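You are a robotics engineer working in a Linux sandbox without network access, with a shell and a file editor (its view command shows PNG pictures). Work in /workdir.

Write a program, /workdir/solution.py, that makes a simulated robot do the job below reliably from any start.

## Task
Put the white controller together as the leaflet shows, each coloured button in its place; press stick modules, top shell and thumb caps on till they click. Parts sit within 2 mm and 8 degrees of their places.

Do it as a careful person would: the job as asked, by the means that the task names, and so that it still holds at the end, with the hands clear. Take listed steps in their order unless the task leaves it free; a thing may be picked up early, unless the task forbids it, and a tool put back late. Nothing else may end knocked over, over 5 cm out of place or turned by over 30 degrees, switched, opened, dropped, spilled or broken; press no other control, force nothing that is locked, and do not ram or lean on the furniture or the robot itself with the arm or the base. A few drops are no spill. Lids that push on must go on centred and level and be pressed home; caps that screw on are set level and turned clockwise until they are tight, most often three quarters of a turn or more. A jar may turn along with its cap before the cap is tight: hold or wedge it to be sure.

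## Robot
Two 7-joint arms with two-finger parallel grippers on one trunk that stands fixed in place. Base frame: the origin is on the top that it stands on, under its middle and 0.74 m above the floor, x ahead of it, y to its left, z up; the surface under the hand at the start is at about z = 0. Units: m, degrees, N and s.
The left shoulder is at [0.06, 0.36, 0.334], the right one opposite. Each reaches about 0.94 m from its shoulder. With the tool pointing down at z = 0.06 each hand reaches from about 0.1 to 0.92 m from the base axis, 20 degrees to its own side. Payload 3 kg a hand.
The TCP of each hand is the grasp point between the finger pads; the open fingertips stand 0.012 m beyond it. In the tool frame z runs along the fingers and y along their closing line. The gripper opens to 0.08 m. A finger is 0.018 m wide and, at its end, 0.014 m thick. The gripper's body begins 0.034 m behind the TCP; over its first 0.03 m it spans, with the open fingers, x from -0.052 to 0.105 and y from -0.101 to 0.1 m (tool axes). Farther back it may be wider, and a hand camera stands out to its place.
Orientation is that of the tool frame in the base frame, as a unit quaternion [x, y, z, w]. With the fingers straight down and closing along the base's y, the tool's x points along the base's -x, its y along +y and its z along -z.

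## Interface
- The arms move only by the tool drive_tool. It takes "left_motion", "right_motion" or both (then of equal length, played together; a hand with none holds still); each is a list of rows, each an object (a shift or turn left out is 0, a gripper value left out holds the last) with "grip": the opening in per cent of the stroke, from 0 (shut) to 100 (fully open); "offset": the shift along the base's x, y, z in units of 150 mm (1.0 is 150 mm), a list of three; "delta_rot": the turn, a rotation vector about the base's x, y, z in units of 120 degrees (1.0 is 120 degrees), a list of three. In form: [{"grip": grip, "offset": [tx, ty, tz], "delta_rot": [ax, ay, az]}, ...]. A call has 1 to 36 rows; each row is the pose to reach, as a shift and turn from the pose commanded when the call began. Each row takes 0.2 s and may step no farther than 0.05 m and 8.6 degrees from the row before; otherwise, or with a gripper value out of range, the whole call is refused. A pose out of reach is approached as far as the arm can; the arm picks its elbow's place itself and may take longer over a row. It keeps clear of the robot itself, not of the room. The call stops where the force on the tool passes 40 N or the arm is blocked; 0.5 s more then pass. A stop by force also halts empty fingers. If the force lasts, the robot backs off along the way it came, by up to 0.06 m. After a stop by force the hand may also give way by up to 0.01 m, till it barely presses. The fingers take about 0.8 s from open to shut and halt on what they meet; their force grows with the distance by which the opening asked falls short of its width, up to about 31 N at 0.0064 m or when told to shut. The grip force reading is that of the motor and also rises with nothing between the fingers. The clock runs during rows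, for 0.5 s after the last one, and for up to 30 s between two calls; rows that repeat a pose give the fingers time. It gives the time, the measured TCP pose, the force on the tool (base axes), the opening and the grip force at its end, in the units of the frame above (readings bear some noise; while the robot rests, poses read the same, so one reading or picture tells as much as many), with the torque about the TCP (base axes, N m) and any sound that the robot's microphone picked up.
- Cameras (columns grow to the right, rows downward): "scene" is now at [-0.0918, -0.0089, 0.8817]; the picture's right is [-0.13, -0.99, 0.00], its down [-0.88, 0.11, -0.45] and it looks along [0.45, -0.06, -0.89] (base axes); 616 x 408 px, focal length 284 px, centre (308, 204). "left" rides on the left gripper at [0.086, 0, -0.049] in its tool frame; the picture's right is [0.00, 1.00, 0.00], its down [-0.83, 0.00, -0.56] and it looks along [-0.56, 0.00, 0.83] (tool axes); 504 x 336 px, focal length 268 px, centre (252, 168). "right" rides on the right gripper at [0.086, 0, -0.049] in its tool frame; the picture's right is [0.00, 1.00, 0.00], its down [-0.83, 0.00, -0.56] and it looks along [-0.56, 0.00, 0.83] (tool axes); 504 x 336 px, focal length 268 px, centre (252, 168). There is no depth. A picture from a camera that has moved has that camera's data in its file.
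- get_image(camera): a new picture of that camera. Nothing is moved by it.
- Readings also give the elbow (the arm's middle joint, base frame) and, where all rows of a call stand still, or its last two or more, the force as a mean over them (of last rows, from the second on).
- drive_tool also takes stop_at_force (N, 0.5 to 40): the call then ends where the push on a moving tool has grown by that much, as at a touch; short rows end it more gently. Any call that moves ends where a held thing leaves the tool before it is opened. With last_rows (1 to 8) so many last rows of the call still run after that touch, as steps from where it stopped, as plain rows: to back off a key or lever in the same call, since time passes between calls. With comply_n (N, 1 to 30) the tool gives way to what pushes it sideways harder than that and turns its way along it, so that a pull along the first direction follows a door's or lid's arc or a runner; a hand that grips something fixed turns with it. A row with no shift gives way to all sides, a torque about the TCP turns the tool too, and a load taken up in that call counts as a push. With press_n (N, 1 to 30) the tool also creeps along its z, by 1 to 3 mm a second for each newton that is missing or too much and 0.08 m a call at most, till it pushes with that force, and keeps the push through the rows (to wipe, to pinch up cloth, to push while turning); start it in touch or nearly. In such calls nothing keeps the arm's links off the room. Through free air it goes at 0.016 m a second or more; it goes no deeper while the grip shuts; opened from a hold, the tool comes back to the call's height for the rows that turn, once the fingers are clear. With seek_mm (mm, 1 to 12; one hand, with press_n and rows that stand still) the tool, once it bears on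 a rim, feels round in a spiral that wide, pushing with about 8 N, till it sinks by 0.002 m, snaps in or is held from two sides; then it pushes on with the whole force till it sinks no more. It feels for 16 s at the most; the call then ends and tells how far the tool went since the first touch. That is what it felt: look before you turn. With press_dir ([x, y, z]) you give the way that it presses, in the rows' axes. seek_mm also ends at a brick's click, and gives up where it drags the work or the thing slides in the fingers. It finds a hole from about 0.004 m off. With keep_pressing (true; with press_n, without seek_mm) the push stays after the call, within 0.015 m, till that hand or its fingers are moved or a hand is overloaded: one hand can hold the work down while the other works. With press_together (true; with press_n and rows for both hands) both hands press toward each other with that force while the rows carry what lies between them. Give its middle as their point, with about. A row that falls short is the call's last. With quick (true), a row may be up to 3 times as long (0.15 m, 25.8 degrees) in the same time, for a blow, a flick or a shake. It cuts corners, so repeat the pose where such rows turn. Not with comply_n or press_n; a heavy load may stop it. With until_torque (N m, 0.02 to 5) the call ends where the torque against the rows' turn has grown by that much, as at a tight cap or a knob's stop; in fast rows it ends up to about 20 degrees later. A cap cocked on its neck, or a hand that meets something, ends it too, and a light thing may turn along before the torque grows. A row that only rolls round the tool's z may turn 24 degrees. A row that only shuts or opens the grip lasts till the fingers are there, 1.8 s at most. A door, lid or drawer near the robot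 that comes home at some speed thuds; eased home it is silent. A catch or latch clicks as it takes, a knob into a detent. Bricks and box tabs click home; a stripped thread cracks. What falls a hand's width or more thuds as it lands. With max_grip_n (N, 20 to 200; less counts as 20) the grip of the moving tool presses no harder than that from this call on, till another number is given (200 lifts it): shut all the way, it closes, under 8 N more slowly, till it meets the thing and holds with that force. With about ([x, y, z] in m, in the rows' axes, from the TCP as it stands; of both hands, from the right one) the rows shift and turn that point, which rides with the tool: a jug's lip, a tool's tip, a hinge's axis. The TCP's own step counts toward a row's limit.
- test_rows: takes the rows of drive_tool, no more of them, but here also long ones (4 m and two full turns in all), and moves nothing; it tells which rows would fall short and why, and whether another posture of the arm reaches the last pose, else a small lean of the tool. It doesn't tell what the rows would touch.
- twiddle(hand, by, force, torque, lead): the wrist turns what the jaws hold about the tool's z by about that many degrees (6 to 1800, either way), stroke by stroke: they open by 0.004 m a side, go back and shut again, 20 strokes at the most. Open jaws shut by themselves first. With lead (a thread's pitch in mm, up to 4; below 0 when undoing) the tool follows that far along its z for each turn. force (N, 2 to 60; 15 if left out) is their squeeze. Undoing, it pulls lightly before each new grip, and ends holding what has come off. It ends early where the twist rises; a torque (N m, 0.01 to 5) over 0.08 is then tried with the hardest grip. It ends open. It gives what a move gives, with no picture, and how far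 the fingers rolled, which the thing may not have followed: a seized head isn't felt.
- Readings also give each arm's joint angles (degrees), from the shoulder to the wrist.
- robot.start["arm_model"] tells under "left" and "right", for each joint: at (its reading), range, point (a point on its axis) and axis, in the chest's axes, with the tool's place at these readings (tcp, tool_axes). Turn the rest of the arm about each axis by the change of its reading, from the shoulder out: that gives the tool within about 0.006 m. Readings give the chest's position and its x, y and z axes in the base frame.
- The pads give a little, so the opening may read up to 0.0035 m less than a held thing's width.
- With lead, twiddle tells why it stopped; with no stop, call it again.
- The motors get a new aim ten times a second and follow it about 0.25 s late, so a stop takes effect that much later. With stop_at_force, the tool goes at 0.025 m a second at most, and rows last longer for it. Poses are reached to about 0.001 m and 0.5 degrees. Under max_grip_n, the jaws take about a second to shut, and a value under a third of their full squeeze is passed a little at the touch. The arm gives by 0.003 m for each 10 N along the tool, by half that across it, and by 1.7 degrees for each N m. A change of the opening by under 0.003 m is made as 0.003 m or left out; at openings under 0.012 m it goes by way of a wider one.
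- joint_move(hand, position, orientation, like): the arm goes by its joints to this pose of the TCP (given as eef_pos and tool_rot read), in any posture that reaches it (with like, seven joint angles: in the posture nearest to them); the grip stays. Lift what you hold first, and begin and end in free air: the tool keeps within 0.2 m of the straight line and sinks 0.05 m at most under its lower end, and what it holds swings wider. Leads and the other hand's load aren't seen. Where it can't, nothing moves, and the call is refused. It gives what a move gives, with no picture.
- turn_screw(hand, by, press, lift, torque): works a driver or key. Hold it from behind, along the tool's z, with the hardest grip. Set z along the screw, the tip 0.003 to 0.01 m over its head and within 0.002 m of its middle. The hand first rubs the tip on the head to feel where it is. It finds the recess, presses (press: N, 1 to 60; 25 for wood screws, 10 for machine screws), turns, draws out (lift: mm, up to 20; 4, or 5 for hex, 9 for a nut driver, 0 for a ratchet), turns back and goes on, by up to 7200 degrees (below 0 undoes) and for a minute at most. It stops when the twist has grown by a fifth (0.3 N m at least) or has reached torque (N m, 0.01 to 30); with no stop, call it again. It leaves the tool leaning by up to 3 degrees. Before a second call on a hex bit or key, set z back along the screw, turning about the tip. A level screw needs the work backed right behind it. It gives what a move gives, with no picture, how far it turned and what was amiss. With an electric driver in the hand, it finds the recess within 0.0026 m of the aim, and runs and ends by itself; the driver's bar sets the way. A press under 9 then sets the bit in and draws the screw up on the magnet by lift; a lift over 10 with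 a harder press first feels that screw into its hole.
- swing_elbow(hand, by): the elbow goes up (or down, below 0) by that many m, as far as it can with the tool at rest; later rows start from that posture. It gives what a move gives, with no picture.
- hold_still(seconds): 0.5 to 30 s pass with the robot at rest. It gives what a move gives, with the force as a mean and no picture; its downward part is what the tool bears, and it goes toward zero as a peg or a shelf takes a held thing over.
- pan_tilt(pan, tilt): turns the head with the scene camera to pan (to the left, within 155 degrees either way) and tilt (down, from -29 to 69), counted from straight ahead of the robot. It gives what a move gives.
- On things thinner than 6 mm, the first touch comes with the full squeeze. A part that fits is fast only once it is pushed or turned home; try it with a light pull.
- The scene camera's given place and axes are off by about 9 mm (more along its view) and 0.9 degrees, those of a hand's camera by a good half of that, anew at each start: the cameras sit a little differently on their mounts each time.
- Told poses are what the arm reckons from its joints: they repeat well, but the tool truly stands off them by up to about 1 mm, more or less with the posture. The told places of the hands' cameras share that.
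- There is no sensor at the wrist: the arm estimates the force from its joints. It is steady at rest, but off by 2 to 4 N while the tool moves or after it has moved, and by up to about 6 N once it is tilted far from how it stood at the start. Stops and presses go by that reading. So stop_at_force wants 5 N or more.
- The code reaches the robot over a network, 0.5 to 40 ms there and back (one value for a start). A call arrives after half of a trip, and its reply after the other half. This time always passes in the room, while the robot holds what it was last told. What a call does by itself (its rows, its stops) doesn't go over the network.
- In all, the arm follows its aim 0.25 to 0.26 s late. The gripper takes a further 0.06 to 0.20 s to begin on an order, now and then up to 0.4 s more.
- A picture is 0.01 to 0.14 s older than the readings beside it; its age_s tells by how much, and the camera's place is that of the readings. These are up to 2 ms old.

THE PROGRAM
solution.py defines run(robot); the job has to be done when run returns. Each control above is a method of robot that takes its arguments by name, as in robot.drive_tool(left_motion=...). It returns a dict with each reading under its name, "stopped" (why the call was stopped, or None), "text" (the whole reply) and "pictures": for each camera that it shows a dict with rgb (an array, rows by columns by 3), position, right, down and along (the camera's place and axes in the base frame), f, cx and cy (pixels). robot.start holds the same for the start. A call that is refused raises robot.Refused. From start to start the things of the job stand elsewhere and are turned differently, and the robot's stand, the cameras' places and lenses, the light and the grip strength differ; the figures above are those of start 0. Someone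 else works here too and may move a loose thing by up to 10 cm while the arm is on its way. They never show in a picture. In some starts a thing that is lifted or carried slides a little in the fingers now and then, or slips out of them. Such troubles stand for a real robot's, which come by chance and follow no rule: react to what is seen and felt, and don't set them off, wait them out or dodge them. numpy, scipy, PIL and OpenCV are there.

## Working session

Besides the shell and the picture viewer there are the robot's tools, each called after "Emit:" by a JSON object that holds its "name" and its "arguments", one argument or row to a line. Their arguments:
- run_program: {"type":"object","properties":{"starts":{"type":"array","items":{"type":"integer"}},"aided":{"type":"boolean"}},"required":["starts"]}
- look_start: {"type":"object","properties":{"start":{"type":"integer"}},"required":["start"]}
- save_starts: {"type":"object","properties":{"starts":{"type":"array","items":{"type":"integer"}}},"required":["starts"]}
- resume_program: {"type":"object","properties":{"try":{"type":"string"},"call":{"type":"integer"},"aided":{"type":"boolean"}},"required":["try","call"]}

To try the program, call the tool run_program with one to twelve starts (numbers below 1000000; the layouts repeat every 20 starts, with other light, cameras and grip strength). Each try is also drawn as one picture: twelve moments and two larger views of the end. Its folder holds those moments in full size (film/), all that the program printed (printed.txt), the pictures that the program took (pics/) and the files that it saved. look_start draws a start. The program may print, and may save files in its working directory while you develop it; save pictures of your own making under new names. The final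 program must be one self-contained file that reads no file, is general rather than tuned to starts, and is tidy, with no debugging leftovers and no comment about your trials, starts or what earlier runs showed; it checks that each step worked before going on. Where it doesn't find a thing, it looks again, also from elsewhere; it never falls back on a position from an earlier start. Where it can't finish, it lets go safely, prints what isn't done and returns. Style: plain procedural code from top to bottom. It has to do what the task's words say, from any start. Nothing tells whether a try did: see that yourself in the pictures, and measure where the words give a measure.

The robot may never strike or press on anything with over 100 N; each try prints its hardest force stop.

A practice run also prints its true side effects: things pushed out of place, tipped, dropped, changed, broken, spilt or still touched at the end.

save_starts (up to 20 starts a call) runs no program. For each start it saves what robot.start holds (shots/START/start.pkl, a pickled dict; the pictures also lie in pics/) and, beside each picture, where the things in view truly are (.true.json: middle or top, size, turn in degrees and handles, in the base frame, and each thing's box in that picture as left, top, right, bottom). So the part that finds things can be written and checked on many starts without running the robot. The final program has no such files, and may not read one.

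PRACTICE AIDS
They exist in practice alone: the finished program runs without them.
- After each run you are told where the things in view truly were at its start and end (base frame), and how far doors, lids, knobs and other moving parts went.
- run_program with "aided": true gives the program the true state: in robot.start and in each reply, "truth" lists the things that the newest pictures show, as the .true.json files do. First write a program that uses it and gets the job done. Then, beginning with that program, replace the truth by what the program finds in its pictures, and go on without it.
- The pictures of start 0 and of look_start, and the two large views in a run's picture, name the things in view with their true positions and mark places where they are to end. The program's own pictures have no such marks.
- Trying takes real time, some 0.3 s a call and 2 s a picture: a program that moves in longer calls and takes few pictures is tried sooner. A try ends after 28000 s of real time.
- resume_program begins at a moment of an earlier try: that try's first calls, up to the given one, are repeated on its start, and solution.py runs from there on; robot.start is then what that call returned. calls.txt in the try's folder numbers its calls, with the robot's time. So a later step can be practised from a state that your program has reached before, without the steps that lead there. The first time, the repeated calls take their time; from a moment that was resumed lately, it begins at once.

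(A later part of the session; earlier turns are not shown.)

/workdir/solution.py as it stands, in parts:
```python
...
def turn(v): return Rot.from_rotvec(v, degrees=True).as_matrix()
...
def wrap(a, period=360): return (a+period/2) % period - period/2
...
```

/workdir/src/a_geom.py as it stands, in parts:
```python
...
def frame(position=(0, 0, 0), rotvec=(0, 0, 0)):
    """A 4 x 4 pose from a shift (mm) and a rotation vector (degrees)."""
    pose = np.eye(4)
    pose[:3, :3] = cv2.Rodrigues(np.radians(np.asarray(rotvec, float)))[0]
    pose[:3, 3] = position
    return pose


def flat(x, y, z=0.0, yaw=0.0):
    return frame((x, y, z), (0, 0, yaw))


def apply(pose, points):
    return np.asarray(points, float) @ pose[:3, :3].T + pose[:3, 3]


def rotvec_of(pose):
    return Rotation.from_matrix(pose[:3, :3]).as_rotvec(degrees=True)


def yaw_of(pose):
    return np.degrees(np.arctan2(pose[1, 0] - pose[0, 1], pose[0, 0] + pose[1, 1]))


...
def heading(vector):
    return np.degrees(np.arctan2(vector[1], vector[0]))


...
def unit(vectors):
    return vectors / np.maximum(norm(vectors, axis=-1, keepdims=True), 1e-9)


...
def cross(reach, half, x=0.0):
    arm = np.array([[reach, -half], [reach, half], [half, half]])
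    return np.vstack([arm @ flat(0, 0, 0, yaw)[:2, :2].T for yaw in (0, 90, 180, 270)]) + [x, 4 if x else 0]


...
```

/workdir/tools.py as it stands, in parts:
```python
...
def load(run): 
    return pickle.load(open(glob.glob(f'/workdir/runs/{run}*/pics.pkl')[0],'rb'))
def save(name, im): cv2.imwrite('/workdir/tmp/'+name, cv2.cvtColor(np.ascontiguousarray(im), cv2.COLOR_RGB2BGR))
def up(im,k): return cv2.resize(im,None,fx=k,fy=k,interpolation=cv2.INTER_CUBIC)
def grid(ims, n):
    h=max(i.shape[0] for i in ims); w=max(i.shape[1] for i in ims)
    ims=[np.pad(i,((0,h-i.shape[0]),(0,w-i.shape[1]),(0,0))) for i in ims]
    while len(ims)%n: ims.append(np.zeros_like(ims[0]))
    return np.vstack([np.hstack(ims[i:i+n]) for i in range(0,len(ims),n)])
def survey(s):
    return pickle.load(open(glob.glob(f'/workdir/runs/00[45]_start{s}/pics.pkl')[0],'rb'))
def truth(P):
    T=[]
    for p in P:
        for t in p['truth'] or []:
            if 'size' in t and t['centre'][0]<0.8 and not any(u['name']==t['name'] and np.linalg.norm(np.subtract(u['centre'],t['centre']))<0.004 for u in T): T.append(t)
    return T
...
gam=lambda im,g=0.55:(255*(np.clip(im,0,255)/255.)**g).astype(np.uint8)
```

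View /workdir/tmp/a.png

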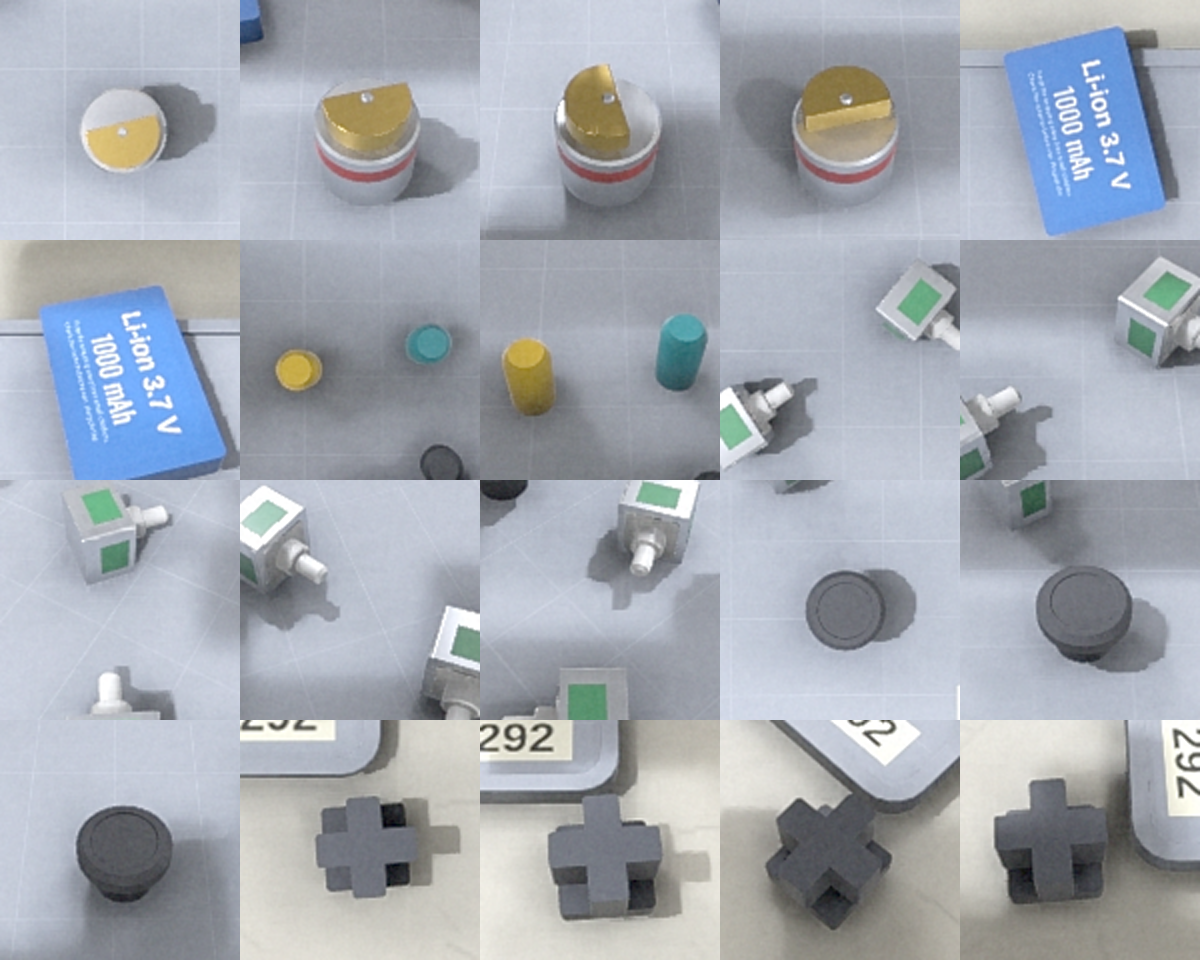

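```bash
cd /workdir && python -c "
from tools import *
import pickle
A=load('008'); p=A[3]
print({k:v for k,v in p.items() if k not in ('rgb','truth','tcp')})
s=pickle.load(open('shots/14/start.pkl','rb')); print(s.keys()); print(s['arm_model'])
for s in (14,9):
  for t in truth(survey(s)): print(s,t['name'],t['centre'],t['yaw'],t['tilt'])
print(P[3]['truth'][:3] if (P:=survey(14)) else 0)
"
```

```text
{'position': array([ 0.2514, -0.0318,  0.1513]), 'right': array([-7.061e-01,  7.081e-01,  5.000e-04]), 'down': array([0.5861, 0.584 , 0.5617]), 'along': array([ 0.3975,  0.397 , -0.8274]), 'f': 268.2, 'cx': 252.0, 'cy': 168.0, 'age_s': 0.082, 'name': 'shell', 'cam': 'right', 'read': {'stopped': None, 'text': "t: 14.6\nleft_eef_pos: [0.3495, 0.5495, 0.3499]\nleft_tool_rot: [0.001, 1.0, 0.0, 0.0]\nleft_contact_force: [-0.3, -0.6, -0.9]\nleft_mean force: [-0.34, -0.56, -0.86]\nleft_torque: [0.1, -0.08, 0.07]\nleft_finger_gap: 0.0799\nleft_gripper_force: 0.1\nleft_joint angles: [-13.0, -39.4, -18.0, 150.8, -12.2, 67.7, -22.4]\nleft_elbow: [-0.0819, 0.3531, 0.628]\nright_eef_pos: [0.3131, 0.0271, 0.1033]\nright_tool_rot: [-0.382, 0.924, 0.0, 0.0]\nright_contact_force: [-1.0, 0.4, -1.6]\nright_mean force: [-0.86, 0.39, -1.53]\nright_torque: [-0.07, 0.14, -0.02]\nright_finger_gap: 0.0799\nright_gripper_force: 0.0\nright_joint angles: [39.3, 11.9, 16.3, 144.5, -8.0, 24.3, 17.7]\nright_elbow: [0.1558, -0.2521, 0.6271]\nright joints allow a turn about the tool's z of: [110.0, -260.0]\nchest position: [0.0001, -0.0, 0.334]\nchest axes: [[1.0, 0.0, 0.0], [0.0, 1.0, 0.0], [0.0, 0.0, 1.0]]\nhead pan, tilt: [-7.4, 63.1]", 't': 14.6, 'left_eef_pos': [0.3495, 0.5495, 0.3499], 'left_tool_rot': [0.001, 1.0, 0.0, 0.0], 'left_contact_force': [-0.3, -0.6, -0.9], 'left_mean force': [-0.34, -0.56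, -0.86], 'left_torque': [0.1, -0.08, 0.07], 'left_finger_gap': 0.0799, 'left_gripper_force': 0.1, 'left_joint angles': [-13.0, -39.4, -18.0, 150.8, -12.2, 67.7, -22.4], 'left_elbow': [-0.0819, 0.3531, 0.628], 'right_eef_pos': [0.3131, 0.0271, 0.1033], 'right_tool_rot': [-0.382, 0.924, 0.0, 0.0], 'right_contact_force': [-1.0, 0.4, -1.6], 'right_mean force': [-0.86, 0.39, -1.53], 'right_torque': [-0.07, 0.14, -0.02], 'right_finger_gap': 0.0799, 'right_gripper_force': 0.0, 'right_joint angles': [39.3, 11.9, 16.3, 144.5, -8.0, 24.3, 17.7], 'right_elbow': [0.1558, -0.2521, 0.6271], "right joints allow a turn about the tool's z of": [110.0, -260.0], 'chest position': [0.0001, -0.0, 0.334], 'chest axes': [[1.0, 0.0, 0.0], [0.0, 1.0, 0.0], [0.0, 0.0, 1.0]], 'head pan, tilt': [-7.4, 63.1]}}
dict_keys(['stopped', 'text', 't', 'left_eef_pos', 'left_tool_rot', 'left_contact_force', 'left_torque', 'left_finger_gap', 'left_gripper_force', 'left_joint angles', 'left_elbow', 'right_eef_pos', 'right_tool_rot', 'right_contact_force', 'right_torque', 'right_finger_gap', 'right_gripper_force', 'right_joint angles', 'right_elbow', 'chest position', 'chest axes', 'head pan, tilt', 'pictures', 'arm_model'])
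{'left': {'at': [3.96, -3.21, 2.61, 121.71, 0.09, 61.46, 6.48], 'range': [[-164.0, 164.0], [-99.0, 99.0], [-164.0, 164.0], [6.0, 174.0], [-164.0, 164.0], [-33.0, 179.0], [-209.0, 119.0]], 'point': [[0.06, 0.36, 0.0], [0.06, 0.36, 0.0], [0.0424, 0.3612, 0.3155], [0.1242, 0.3518, 0.3202], [0.4986, 0.309, 0.2094], [0.4986, 0.309, 0.2094], [0.5861, 0.2991, 0.1024]], 'axis': [[0.0, 0.0, -1.0], [0.0691, 0.9976, 0.0], [0.0558, -0.0039, -0.9984], [0.1144, 0.9934, 0.0025], [-0.8732, 0.0993, 0.4772], [0.1136, 0.9935, 0.0012], [-0.0007, -0.0011, 1.0]], 'slides': [False, False, False, False, False, False, False], 'tcp': [0.5862, 0.2992, 0.0024], 'tool_axes': [[-1.0, 0.0007, -0.0007], [0.0007, 1.0, 0.0011], [0.0007, 0.0011, -1.0]]}, 'right': {'at': [16.12, -5.41, 5.61, 125.54, 0.62, 59.87, 21.37], 'range': [[-164.0, 164.0], [-99.0, 99.0], [-164.0, 164.0], [6.0, 174.0], [-164.0, 164.0], [-33.0, 179.0], [-209.0, 119.0]], 'point': [[0.06, -0.36, 0.0], [0.06, -0.36, 0.0], [0.0314, -0.3683, 0.3146], [0.1077, -0.3378, 0.3224], [0.4551, -0.2007, 0.2008], [0.4551, -0.2007, 0.2008], [0.537, -0.1686, 0.0938]], 'axis': [[0.0, 0.0, 1.0], [-0.2777, 0.9607, 0.0], [-0.0905, -0.0262, 0.9955], [-0.3699, 0.929, -0.0092], [0.805, 0.3156, -0.5023], [-0.3649, 0.9311, 0.0001], [-0.0004, -0.0001, -1.0]], 'slides': [False, False, False, False, False, False, False], 'tcp': [0.5369, -0.1686, -0.0062], 'tool_axes': [[-1.0, -0.0006, 0.0004], [-0.0006, 1.0, -0.0001], [-0.0004, -0.0001, -1.0]]}}
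14 rumble motor [0.404, 0.04, 0.019] 18.0 0
14 rumble motor [0.464, -0.149, 0.019] -116.0 0
14 controller battery [0.402, -0.041, 0.011] -107.0 0
14 controller board [0.273, 0.21, 0.011] -90.0 0
14 button pad [0.373, -0.195, 0.01] -90.0 0
14 orange button [0.486, -0.046, 0.009] -50.0 0
14 direction pad [0.396, -0.294, 0.009] 32.0 0
14 top shell [0.397, 0.21, 0.016] -90.0 0
14 controller leaflet [0.608, 0.003, 0.133] -90.0 0
14 work tray [0.345, 0.03, 0.008] -90.0 0
14 lower shell [0.316, 0.03, 0.017] -90.0 0
14 yellow button [0.462, 0.008, 0.016] -179.0 0
14 purple button [0.353, -0.09, 0.016] -14.0 0
14 teal button [0.469, 0.094, 0.016] 96.0 0
14 stick module [0.313, -0.1, 0.018] -90.0 0
14 thumb cap [0.275, -0.084, 0.014] -172.0 0
14 stick module [0.313, -0.15, 0.018] -90.0 0
14 thumb cap [0.257, -0.15, 0.014] -90.0 0
9 rumble motor [0.411, 0.103, 0.019] -50.0 0
9 controller battery [0.373, -0.112, 0.011] -90.0 0
9 controller board [0.273, 0.21, 0.011] -90.0 0
9 button pad [0.264, -0.331, 0.003] 14.0 0
9 purple button [0.489, -0.034, 0.009] -122.0 0
9 orange button [0.483, -0.162, 0.009] -105.0 0
9 direction pad [0.385, -0.213, 0.016] -20.0 0
9 top shell [0.405, 0.213, 0.016] 12.0 0
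9 controller leaflet [0.61, 0.03, 0.133] -90.0 0
9 work tray [0.345, 0.03, 0.008] -90.0 0
9 lower shell [0.316, 0.03, 0.017] -90.0 0
9 rumble motor [0.454, -0.123, 0.019] 92.0 0
9 yellow button [0.416, 0.037, 0.016] -58.0 0
9 teal button [0.473, 0.06, 0.016] 45.0 0
9 stick module [0.313, -0.1, 0.018] -90.0 0
9 thumb cap [0.257, -0.076, 0.014] 176.0 0
9 stick module [0.313, -0.15, 0.018] -90.0 0
9 thumb cap [0.272, -0.159, 0.014] 14.0 0
[{'name': 'rumble motor', 'centre': [0.404, 0.04, 0.019], 'size': [0.02, 0.02, 0.024], 'yaw': 18.0, 'tilt': 0, 'foot_top_z': [0.007, 0.031]}, {'name': 'rumble motor', 'centre': [0.464, -0.149, 0.019], 'size': [0.02, 0.02, 0.024], 'yaw': -116.0, 'tilt': 0, 'foot_top_z': [0.007, 0.031]}, {'name': 'controller battery', 'centre': [0.402, -0.041, 0.011], 'size': [0.046, 0.03, 0.008], 'yaw': -107.0, 'tilt': 0, 'foot_top_z': [0.007, 0.015]}]
```

```bash
cd /workdir && cat > src/0_head.py <<'EOF'
from types import SimpleNamespace

import cv2
import numpy as np
from numpy.linalg import inv, norm
from scipy import ndimage
from scipy.spatial.transform import Rotation

VOXEL = 0.4
EDGE_WEIGHT = 1.0
SIDE = {'left': 1, 'right': -1}
DOWN = np.diag([-1.0, 1.0, -1.0, 1.0])
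LENS = np.array([86.0, 0.0, -49.0])
SIGHT = np.array([-0.562, 0.0, 0.827])
state = SimpleNamespace(mount={'left': np.eye(4), 'right': np.eye(4), 'scene': np.eye(4)})
EOF
cat > src/d_arm.py <<'EOF'
# ---------------------------------------------------------------- moving the arms

def tool_at(position, yaw, lean=0.0):
    """A tool pose with the fingers down. At yaw 0 the camera is on the robot's side; lean raises the camera."""
    return frame(position, (0, 0, yaw)) @ frame(rotvec=(0, lean, 0)) @ DOWN


def tool_pose(hand):
    pose = frame(1000 * np.array(state.reading[hand + '_eef_pos']))
    pose[:3, :3] = Rotation.from_quat(state.reading[hand + '_tool_rot']).as_matrix()
    return pose


def shoulder(hand):
    return np.array([60.0, 360.0 * SIDE[hand]])


def easy_yaw(hand, position):
    """The yaw at which the wrist is in the middle of its range."""
    return heading(position[:2] - shoulder(hand)) - 45 * SIDE[hand]


def tool_numbers(hand, pose):
    """Position, lean (as a rotation vector) and yaw, the yaw counted the way the wrist can turn."""
    axis = np.cross([0, 0, -1.0], pose[:3, 2])
    lean = unit(axis) * np.degrees(np.arctan2(norm(axis), -pose[2, 2]))
    middle = easy_yaw(hand, pose[:3, 3])
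    return np.r_[pose[:3, 3], lean, middle + wrap(yaw_of(frame(rotvec=-lean) @ pose @ DOWN) - middle)]


def way_between(hand, start, goal, step=45.0):
    first = tool_numbers(hand, start)
    change = tool_numbers(hand, goal) - first
    count = int(np.ceil(max(norm(change[:3]) / step, norm(change[3:]) / 7.8, 0.1)))
    stations = first + np.outer(np.arange(1, count + 1) / count, change)
    return [frame(numbers[:3], numbers[3:6]) @ flat(0, 0, 0, numbers[6]) @ DOWN for numbers in stations]


def rows_for(hand, poses, grip=None):
    aim = state.aim[hand]
    rows = [{'offset': list((pose[:3, 3] - aim[:3, 3]) / 150), 'delta_rot': list(rotvec_of(pose @ inv(aim)) / 120)}
            for pose in poses]
    return [dict(row, grip=float(np.clip(grip / 0.8, 0, 100))) for row in rows] if grip is not None else rows


def drive(hand, poses, grip=None, **options):
    """Play the poses, with the jaws going to grip (mm). True if the tool got to the last one."""
    for start in range(0, len(poses), 22):
        part = poses[start:start + 22]
        state.reading = state.robot.drive_tool(**{hand + '_motion': rows_for(hand, part, grip)}, **options)
        state.aim[hand] = part[-1]
        miss = inv(part[-1]) @ tool_pose(hand)
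        if state.reading['stopped'] or 'press_n' in options or norm(miss[:3, 3]) > 5 or norm(rotvec_of(miss)) > 3:
            state.aim[hand] = tool_pose(hand)
            return False
    return True


def move(hand, *goals, grip=None, step=45.0, rest=0, **options):
    poses = [state.aim[hand]]
    for goal in goals:
        poses += way_between(hand, poses[-1], goal, step)
    return drive(hand, poses[1:] + poses[-1:] * rest, grip, **options)


def shift(hand, x=0.0, y=0.0, z=0.0, **options):
    return move(hand, frame((x, y, z)) @ state.aim[hand], **options)


def make_view(picture, camera, gap=80.0):
    told = frame(1000 * np.array(picture['position']))
    told[:3, :3] = Rotation.from_matrix(np.array([picture['right'], picture['down'], picture['along']]).T).as_matrix()
    tones = cv2.GaussianBlur(np.sqrt(picture['rgb'].astype(np.float32) + 4), (0, 0), 0.7)
    free = np.zeros(tones.shape[:2], np.float32)
    free[2:-2, 2:-2] = 1
    if camera != 'scene':
        free[240:, :160] = 0
        free[240:, 340:] = 0
    grain = np.median(norm(tones[1:-1, 2:] - tones[1:-1, :-2], axis=2)) / 2
    return SimpleNamespace(camera=camera, told=told, focal=picture['f'], rgb=picture['rgb'], tones=tones, free=free,
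                           centre=np.array([picture['cx'], picture['cy']]) - 0.5, noise=2.5 * grain + 0.03)


def photo(camera):
    picture = state.robot.get_image(camera=camera)['pictures'][camera]
    return make_view(picture, camera)


def viewing_pose(target, yaw, lean, distance, lowest=50.0):
    """The tool pose whose camera has the target in the middle of its picture."""
    pose = tool_at((0, 0, 0), yaw, lean)
    sight = apply(pose, SIGHT)
    position = np.asarray(target, float) - apply(pose, LENS) - sight * distance
    return frame(position + sight * max(lowest - position[2], 0) / sight[2]) @ pose
EOF
cat > rec.py <<'EOF'
# ---- development recorder
import pickle, time
class Recorder:
    def __init__(self, robot):
        self.robot = robot; self.start = robot.start; self.Refused = robot.Refused
        self.pics = []; self.tag = ''; self.last = robot.start; self.truth = {}; self.n = 0
    def __getattr__(self, name):
        def call(**kw):
            reply = getattr(self.robot, name)(**kw); self.n += 1
            if name == 'get_image':
                d = dict(reply['pictures'][kw['camera']]); d.update(name=self.tag, cam=kw['camera'], truth=reply.get('truth'), call=self.n,
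                    mount={k: v.copy() for k, v in state.mount.items()},
                    read={k: v for k, v in self.last.items() if k not in ('pictures', 'truth', 'text', 'arm_model')})
                self.pics.append(d)
            elif 't' in reply: self.last = reply
            return reply
        return call
    def dump(self): pickle.dump(self.pics, open('pics.pkl', 'wb'))
np.set_printoptions(precision=2, suppress=True, linewidth=200)
EOF
cat > mk.sh <<'EOF'
#!/bin/bash
# usage: mk.sh experiment.py  -> solution.py (library + recorder + experiment)
cd /workdir
(for f in src/[0a-y]_*.py; do cat $f; echo; echo; done; cat rec.py; cat $1) > solution.py
python -c "import ast;ast.parse(open('solution.py').read())"
EOF
chmod +x mk.sh; mkdir -p exp
cat > exp/e1.py <<'EOF'
def look(h,name,target,yaw,lean,dist,lowest=50):
    state.robot.tag=name
    move(h,viewing_pose(target,yaw,lean,dist,lowest),rest=3); return photo(h)
def err(h,goal):
    T=tool_pose(h); return np.r_[T[:3,3]-goal[:3,3], rotvec_of(T@inv(goal))]
def run(robot):
    R=state.robot=Recorder(robot); state.reading=robot.start; state.aim={h:tool_pose(h) for h in SIDE}
    move('left',tool_at((350,500,350),0))
    h='right'
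    move(h,tool_at((380,-50,200),0))
    for yaw in (0,):
        for tgt in ((650,60,222),(650,-50,222),(650,-150,222),(612,150,148),(612,50,148)):
            look(h,'leaf',tgt,0,-29,150)
    move(h,tool_at((380,-50,200),0))
    for yaw,lean in ((-45,0),(0,30),(45,0),(90,30),(135,0),(180,30)):
        look(h,'shell',(325,30,15),yaw,lean,170)
    for name,c in (('mod',(313,-100,18)),('pad',(373,-195,10)),('cap',(257,-150,14)),('but',(353,-90,16))):
        for yaw,lean in ((180,-10),(100,0),(20,34),(-30,-10)):
            if name=='but' and lean==0: continue
            look(h,name,c,yaw,lean,115,48)
    R.dump()
    move(h,tool_at((380,-50,120),0))
    for goal in (tool_at((130,-330,60),0),tool_at((900,300,30),0),tool_at((400,-50,30),90,50)):
        rep=robot.test_rows(right_motion=rows_for(h,[goal])); print({k:v for k,v in rep.items() if k!='pictures'})
    rng=np.random.default_rng(0)
    for trial,(p,yaw) in enumerate((((340,72,75),0),((300,-28,75),90),((420,-150,75),45),((335,15,75),135))):
        goal=tool_at(p,yaw)
        move(h,frame(np.r_[rng.normal(size=2)*60,20])@goal,goal,rest=1); print('arrive',err(h,goal))
        for k in range(5):
            e=err(h,goal); shift(h,-e[0],-e[1],0,rest=1); print('  fix',err(h,goal),state.aim[h][:3,3]-goal[:3,3])
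        for k in range(3):
            goal=frame((0,0,-5))@goal; shift(h,z=-5,rest=1); print('  down',err(h,goal))
        for k in range(3):
            e=err(h,goal); goal=frame((0,0,-2))@goal; shift(h,-e[0],-e[1],-2,rest=1); print('  fix+down',err(h,goal),state.aim[h][:3,3]-goal[:3,3])
        move(h,frame(np.r_[rng.normal(size=2)*20,20])@goal,goal,rest=1); print('arrive',err(h,goal))
        for rep in range(2):
            way=[frame((a*np.cos(t),a*np.sin(t),0))@goal for a,t in zip(np.linspace(2.5,0,17),np.arange(17)*np.pi/2+rep)]
            drive(h,way); print('  dither',err(h,goal))
EOF
./mk.sh exp/e1.py
```

```text
(no output)
```

Emit:
{"name": "run_program", "arguments": {
  "starts": [14]
}}

```text
start 14: the program ran to its end; ended at 188 s after 123 calls; force stops 0; side effects: none; picture: runs/009_start14/film.png
truly, at the start (base frame, m): rumble motor middle [0.404, 0.04, 0.019], turned 18.0 degrees; rumble motor middle [0.464, -0.149, 0.019], turned -116.0 degrees; controller battery middle [0.402, -0.041, 0.011], turned -107.0 degrees; controller board middle [0.273, 0.21, 0.011], turned -90.0 degrees; button pad middle [0.373, -0.195, 0.01], turned -90.0 degrees; orange button middle [0.486, -0.046, 0.009], turned -50.0 degrees; direction pad middle [0.396, -0.294, 0.009], turned 32.0 degrees; top shell middle [0.397, 0.21, 0.016], turned -90.0 degrees; controller leaflet middle [0.608, 0.003, 0.133], turned -90.0 degrees; seal tester power switch middle [0.855, -0.155, 0.198], turned to -12.0 degrees (shut -12.0, open 12.0); work tray middle [0.345, 0.03, 0.008], turned -90.0 degrees; lower shell middle [0.316, 0.03, 0.017], turned -90.0 degrees; seal tester lid middle [0.95, -0.291, 0.282], turned to -0.0 degrees (shut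 0.0, open 100.0)
truly, at the end (base frame, m): rumble motor middle [0.404, 0.04, 0.019], turned 18.0 degrees; controller battery middle [0.402, -0.041, 0.011], turned -107.0 degrees; controller board middle [0.273, 0.21, 0.011], turned -90.0 degrees; top shell middle [0.397, 0.21, 0.016], turned -90.0 degrees; lower shell middle [0.316, 0.03, 0.017], turned -90.0 degrees; work tray middle [0.345, 0.03, 0.008], turned -90.0 degrees; controller leaflet middle [0.608, 0.003, 0.133], turned -90.0 degrees
truly, parts that move: seal tester power switch turns from -12 (shut) to 12 (open) degrees: -12 at the start, -12 to -12 on the way, -12 at the end; seal tester lid turns from 0 (shut) to 100 (open) degrees: -0 at the start, -0 to -0 on the way, -0 at the end
0.  ]
  dither [-0.5  -1.   -0.3   0.   -0.11  0.  ]
  dither [-0.7  -0.3  -0.1   0.   -0.11  0.  ]
arrive [-0.4  -0.7   0.2  -0.24  0.08 -0.16]
  fix [ 0.2   0.5   0.   -0.24  0.08 -0.32] [0.4 0.7 0. ]
  fix [ 0.2   0.5   0.   -0.24  0.08 -0.16] [0.2 0.2 0. ]
  fix [-0.6  -0.6   0.1  -0.24  0.08 -0.16] [-0.  -0.3  0. ]
  fix [ 0.4  -0.4  -0.2  -0.24  0.08 -0.32] [0.6 0.3 0. ]
  fix [ 0.    0.4  -0.1  -0.24  0.08 -0.32] [0.2 0.7 0. ]
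  down [-0.7   0.3   0.1  -0.24  0.08 -0.16]
  down [-0.6   0.2   0.1  -0.24  0.08 -0.16]
  down [-0.5   0.3   0.3  -0.24  0.08 -0.16]
  fix+down [ 0.   -0.2  -0.1  -0.16  0.   -0.32] [0.7 0.4 0. ]
  fix+down [ 0.1  -0.1  -0.2  -0.16  0.   -0.16] [0.7 0.6 0. ]
  fix+down [ 0.1  -0.1  -0.2  -0.16  0.   -0.16] [0.6 0.7 0. ]
arrive [-0.4  -0.6   0.1  -0.16  0.   -0.32]
  dither [-0.5  -0.5  -0.2  -0.24  0.08 -0.16]
  dither [-0.8  -0.4  -0.2  -0.24  0.08 -0.16]
arrive [-0.6   0.1  -0.1   0.11  0.04 -0.08]
  fix [-0.4  -0.2  -0.2   0.11  0.04  0.03] [ 0.6 -0.1  0. ]
  fix [-0.1  -0.4  -0.1   0.11  0.04 -0.08] [1.  0.1 0. ]
  fix [-0.1  -0.4  -0.1   0.11  0.04 -0.08] [1.1 0.5 0. ]
  fix [ 1.1   0.3  -0.2   0.11  0.04 -0.08] [1.2 0.9 0. ]
  fix [-0.1   0.4  -0.1   0.11  0.04 -0.08] [0.1 0.6 0. ]
  down [-0.2   0.1  -0.1   0.11  0.04 -0.08]
  down [-0.2   0.4   0.3   0.11  0.04 -0.08]
  down [-0.2   0.3   0.4   0.11  0.04 -0.08]
  fix+down [-0.4  -0.1  -0.2   0.11  0.04 -0.08] [0.3 0.3 0. ]
  fix+down [ 0.    0.    0.2   0.11  0.04 -0.08] [0.7 0.4 0. ]
  fix+down [-0.1  -0.2  -0.2   0.11  0.04 -0.08] [0.7 0.4 0. ]
arrive [-0.6  -0.2  -0.1   0.11  0.04 -0.08]
  dither [-0.4  -0.8  -0.2   0.11  0.04 -0.08]
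  dither [-0.9  -0.5   0.    0.11  0.04 -0.08]
arrive [-0.4  -0.2  -0.5  -0.15 -0.06 -0.03]
  fix [-0.6  -0.2  -0.4  -0.15 -0.06 -0.03] [0.4 0.2 0. ]
  fix [ 0.4  -0.1  -0.3  -0.15 -0.06 -0.03] [1.  0.4 0. ]
  fix [ 0.4   0.   -0.3  -0.15 -0.06 -0.03] [0.6 0.5 0. ]
  fix [-0.6  -0.2  -0.4  -0.04 -0.11 -0.03] [0.2 0.5 0. ]
  fix [ 0.3  -0.1  -0.4  -0.15 -0.06 -0.03] [0.8 0.7 0. ]
  down [ 0.3  -0.2   0.6  -0.15 -0.06 -0.03]
  down [-0.1   0.4   0.1  -0.15 -0.06 -0.03]
  down [ 0.2   0.2  -0.3  -0.15 -0.06 -0.03]
  fix+down [ 0.2   0.2  -0.4  -0.15 -0.06 -0.03] [0.6 0.5 0. ]
  fix+down [ 0.2   0.2   0.4  -0.04 -0.11 -0.03] [0.4 0.3 0. ]
  fix+down [-0.1  -0.6   0.2  -0.15 -0.06 -0.03] [0.2 0.1 0. ]
arrive [-0.8  -0.1   0.6  -0.15 -0.06 -0.03]
  dither [-0.8  -0.1  -0.1  -0.15 -0.06 -0.03]
  dither [-0.2  -0.2  -0.1  -0.15 -0.06 -0.03]
```

```bash
cd /workdir && head -c 3800 runs/009_start14/printed.txt; python -c "
from tools import *
A=load('009')
save('a.png',grid([gam(p['rgb'],0.8)[::-1,::-1] for p in A if p['name']=='leaf'],3))
ims=[up(gam(p['rgb'],0.6)[168-60:168+60,252-60:252+60][::-1,::-1],2.5) for p in A if p['name'] in ('mod','pad','cap','but')]
save('b.png',grid(ims,4))
"
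```

```text
{'stopped': None, 'text': 'right hand would fall short: row 1 (row 1: joint 1, 4 at its end (1 is at the shoulder); short by 0.187 m and 0.0 degrees; no clear posture reaches the last pose from here)', 'right hand would fall short': 'row 1 (row 1: joint 1, 4 at its end (1 is at the shoulder); short by 0.187 m and 0.0 degrees; no clear posture reaches the last pose from here)'}
{'stopped': None, 'text': 'right hand would fall short: row 1 (row 1: the arm is stretched; short by 0.267 m and 0.0 degrees; no clear posture reaches the last pose from here)', 'right hand would fall short': 'row 1 (row 1: the arm is stretched; short by 0.267 m and 0.0 degrees; no clear posture reaches the last pose from here)'}
{'stopped': None, 'text': 'every row is in reach', 'every row is in reach': ''}
arrive [-0.5  -0.7  -0.1   0.   -0.11  0.  ]
  fix [-0.4   0.   -0.1   0.   -0.11  0.  ] [0.5 0.7 0. ]
  fix [ 0.7   0.2   0.    0.   -0.11  0.  ] [0.9 0.7 0. ]
  fix [-0.6   0.1  -0.3   0.   -0.11  0.  ] [0.2 0.5 0. ]
  fix [ 0.5   0.1  -0.3   0.   -0.11  0.  ] [0.8 0.4 0. ]
  fix [-0.6   0.2  -0.2   0.   -0.11  0.  ] [0.3 0.3 0. ]
  down [-0.6   0.3   0.3   0.   -0.11  0.  ]
  down [-0.7  -0.6   0.2   0.   -0.11  0.  ]
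  down [ 0.1   0.   -0.3   0.   -0.11  0.  ]
  fix+down [-0.1   0.1  -0.1   0.   -0.11  0.  ] [0.2 0.3 0. ]
  fix+down [ 0.1   0.4  -0.1   0.   -0.11  0.  ] [0.3 0.2 0. ]
  fix+down [ 0.1  -0.8  -0.1   0.   -0.11  0.  ] [ 0.2 -0.2  0. ]
arrive [-0.4  -0.3   0.2   0.   -0.11  0.  ]
  dither [-0.5  -1.   -0.3   0.   -0.11  0.  ]
  dither [-0.7  -0.3  -0.1   0.   -0.11  0.  ]
arrive [-0.4  -0.7   0.2  -0.24  0.08 -0.16]
  fix [ 0.2   0.5   0.   -0.24  0.08 -0.32] [0.4 0.7 0. ]
  fix [ 0.2   0.5   0.   -0.24  0.08 -0.16] [0.2 0.2 0. ]
  fix [-0.6  -0.6   0.1  -0.24  0.08 -0.16] [-0.  -0.3  0. ]
  fix [ 0.4  -0.4  -0.2  -0.24  0.08 -0.32] [0.6 0.3 0. ]
  fix [ 0.    0.4  -0.1  -0.24  0.08 -0.32] [0.2 0.7 0. ]
  down [-0.7   0.3   0.1  -0.24  0.08 -0.16]
  down [-0.6   0.2   0.1  -0.24  0.08 -0.16]
  down [-0.5   0.3   0.3  -0.24  0.08 -0.16]
  fix+down [ 0.   -0.2  -0.1  -0.16  0.   -0.32] [0.7 0.4 0. ]
  fix+down [ 0.1  -0.1  -0.2  -0.16  0.   -0.16] [0.7 0.6 0. ]
  fix+down [ 0.1  -0.1  -0.2  -0.16  0.   -0.16] [0.6 0.7 0. ]
arrive [-0.4  -0.6   0.1  -0.16  0.   -0.32]
  dither [-0.5  -0.5  -0.2  -0.24  0.08 -0.16]
  dither [-0.8  -0.4  -0.2  -0.24  0.08 -0.16]
arrive [-0.6   0.1  -0.1   0.11  0.04 -0.08]
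  fix [-0.4  -0.2  -0.2   0.11  0.04  0.03] [ 0.6 -0.1  0. ]
  fix [-0.1  -0.4  -0.1   0.11  0.04 -0.08] [1.  0.1 0. ]
  fix [-0.1  -0.4  -0.1   0.11  0.04 -0.08] [1.1 0.5 0. ]
  fix [ 1.1   0.3  -0.2   0.11  0.04 -0.08] [1.2 0.9 0. ]
  fix [-0.1   0.4  -0.1   0.11  0.04 -0.08] [0.1 0.6 0. ]
  down [-0.2   0.1  -0.1   0.11  0.04 -0.08]
  down [-0.2   0.4   0.3   0.11  0.04 -0.08]
  down [-0.2   0.3   0.4   0.11  0.04 -0.08]
  fix+down [-0.4  -0.1  -0.2   0.11  0.04 -0.08] [0.3 0.3 0. ]
  fix+down [ 0.    0.    0.2   0.11  0.04 -0.08] [0.7 0.4 0. ]
  fix+down [-0.1  -0.2  -0.2   0.11  0.04 -0.08] [0.7 0.4 0. ]
arrive [-0.6  -0.2  -0.1   0.11  0.04 -0.08]
  dither [-0.4  -0.8  -0.2   0.11  0.04 -0.08]
  dither [-0.9  -0.5   0.    0.11  0.04 -0.08]
arrive [-0.4  -0.2  -0.5  -0.15 -0.06 -0.03]
  fix [-0.6  -0.2  -0.4  -0.15 -0.06 -0.03] [0.4 0.2 0. ]
  fix [ 0.4  -0.1  -0.3  -0.15 -0.06 -0.03] [1.  0.4 0. ]
  fix [ 0.4   0.   -0.3  -0.15 -0.06 -0.03] [0.6 0.5 0. ]
  fix [-0.6  -0.2  -0.4  -0.04 -0.11 -0.03] [0.2 0.5 0. ]
  fix [ 0.3  -0.1  -0.4  -0.15 -0.06 -0.03] [0.8 0.7 0. ]
  down [ 0.3  -0.2   0.6  -0.15 -0.06 -0.03]
  down [-0.1   0.4   0.1  -0.15 -0.06 -0.03]
  down [ 0.2   0.2  -0.3  -0.15 -0.06 -0.03]
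  fix+down [ 0.2   0.2  -0.4  -0.15 -0.06 -0.03] [0.6 0.5 0. ]
  fix+down [ 0.2   0.2   0.4  -0.04 -0.11 -0.03] [0.4 0.3 0. ]
  fix+dow
```

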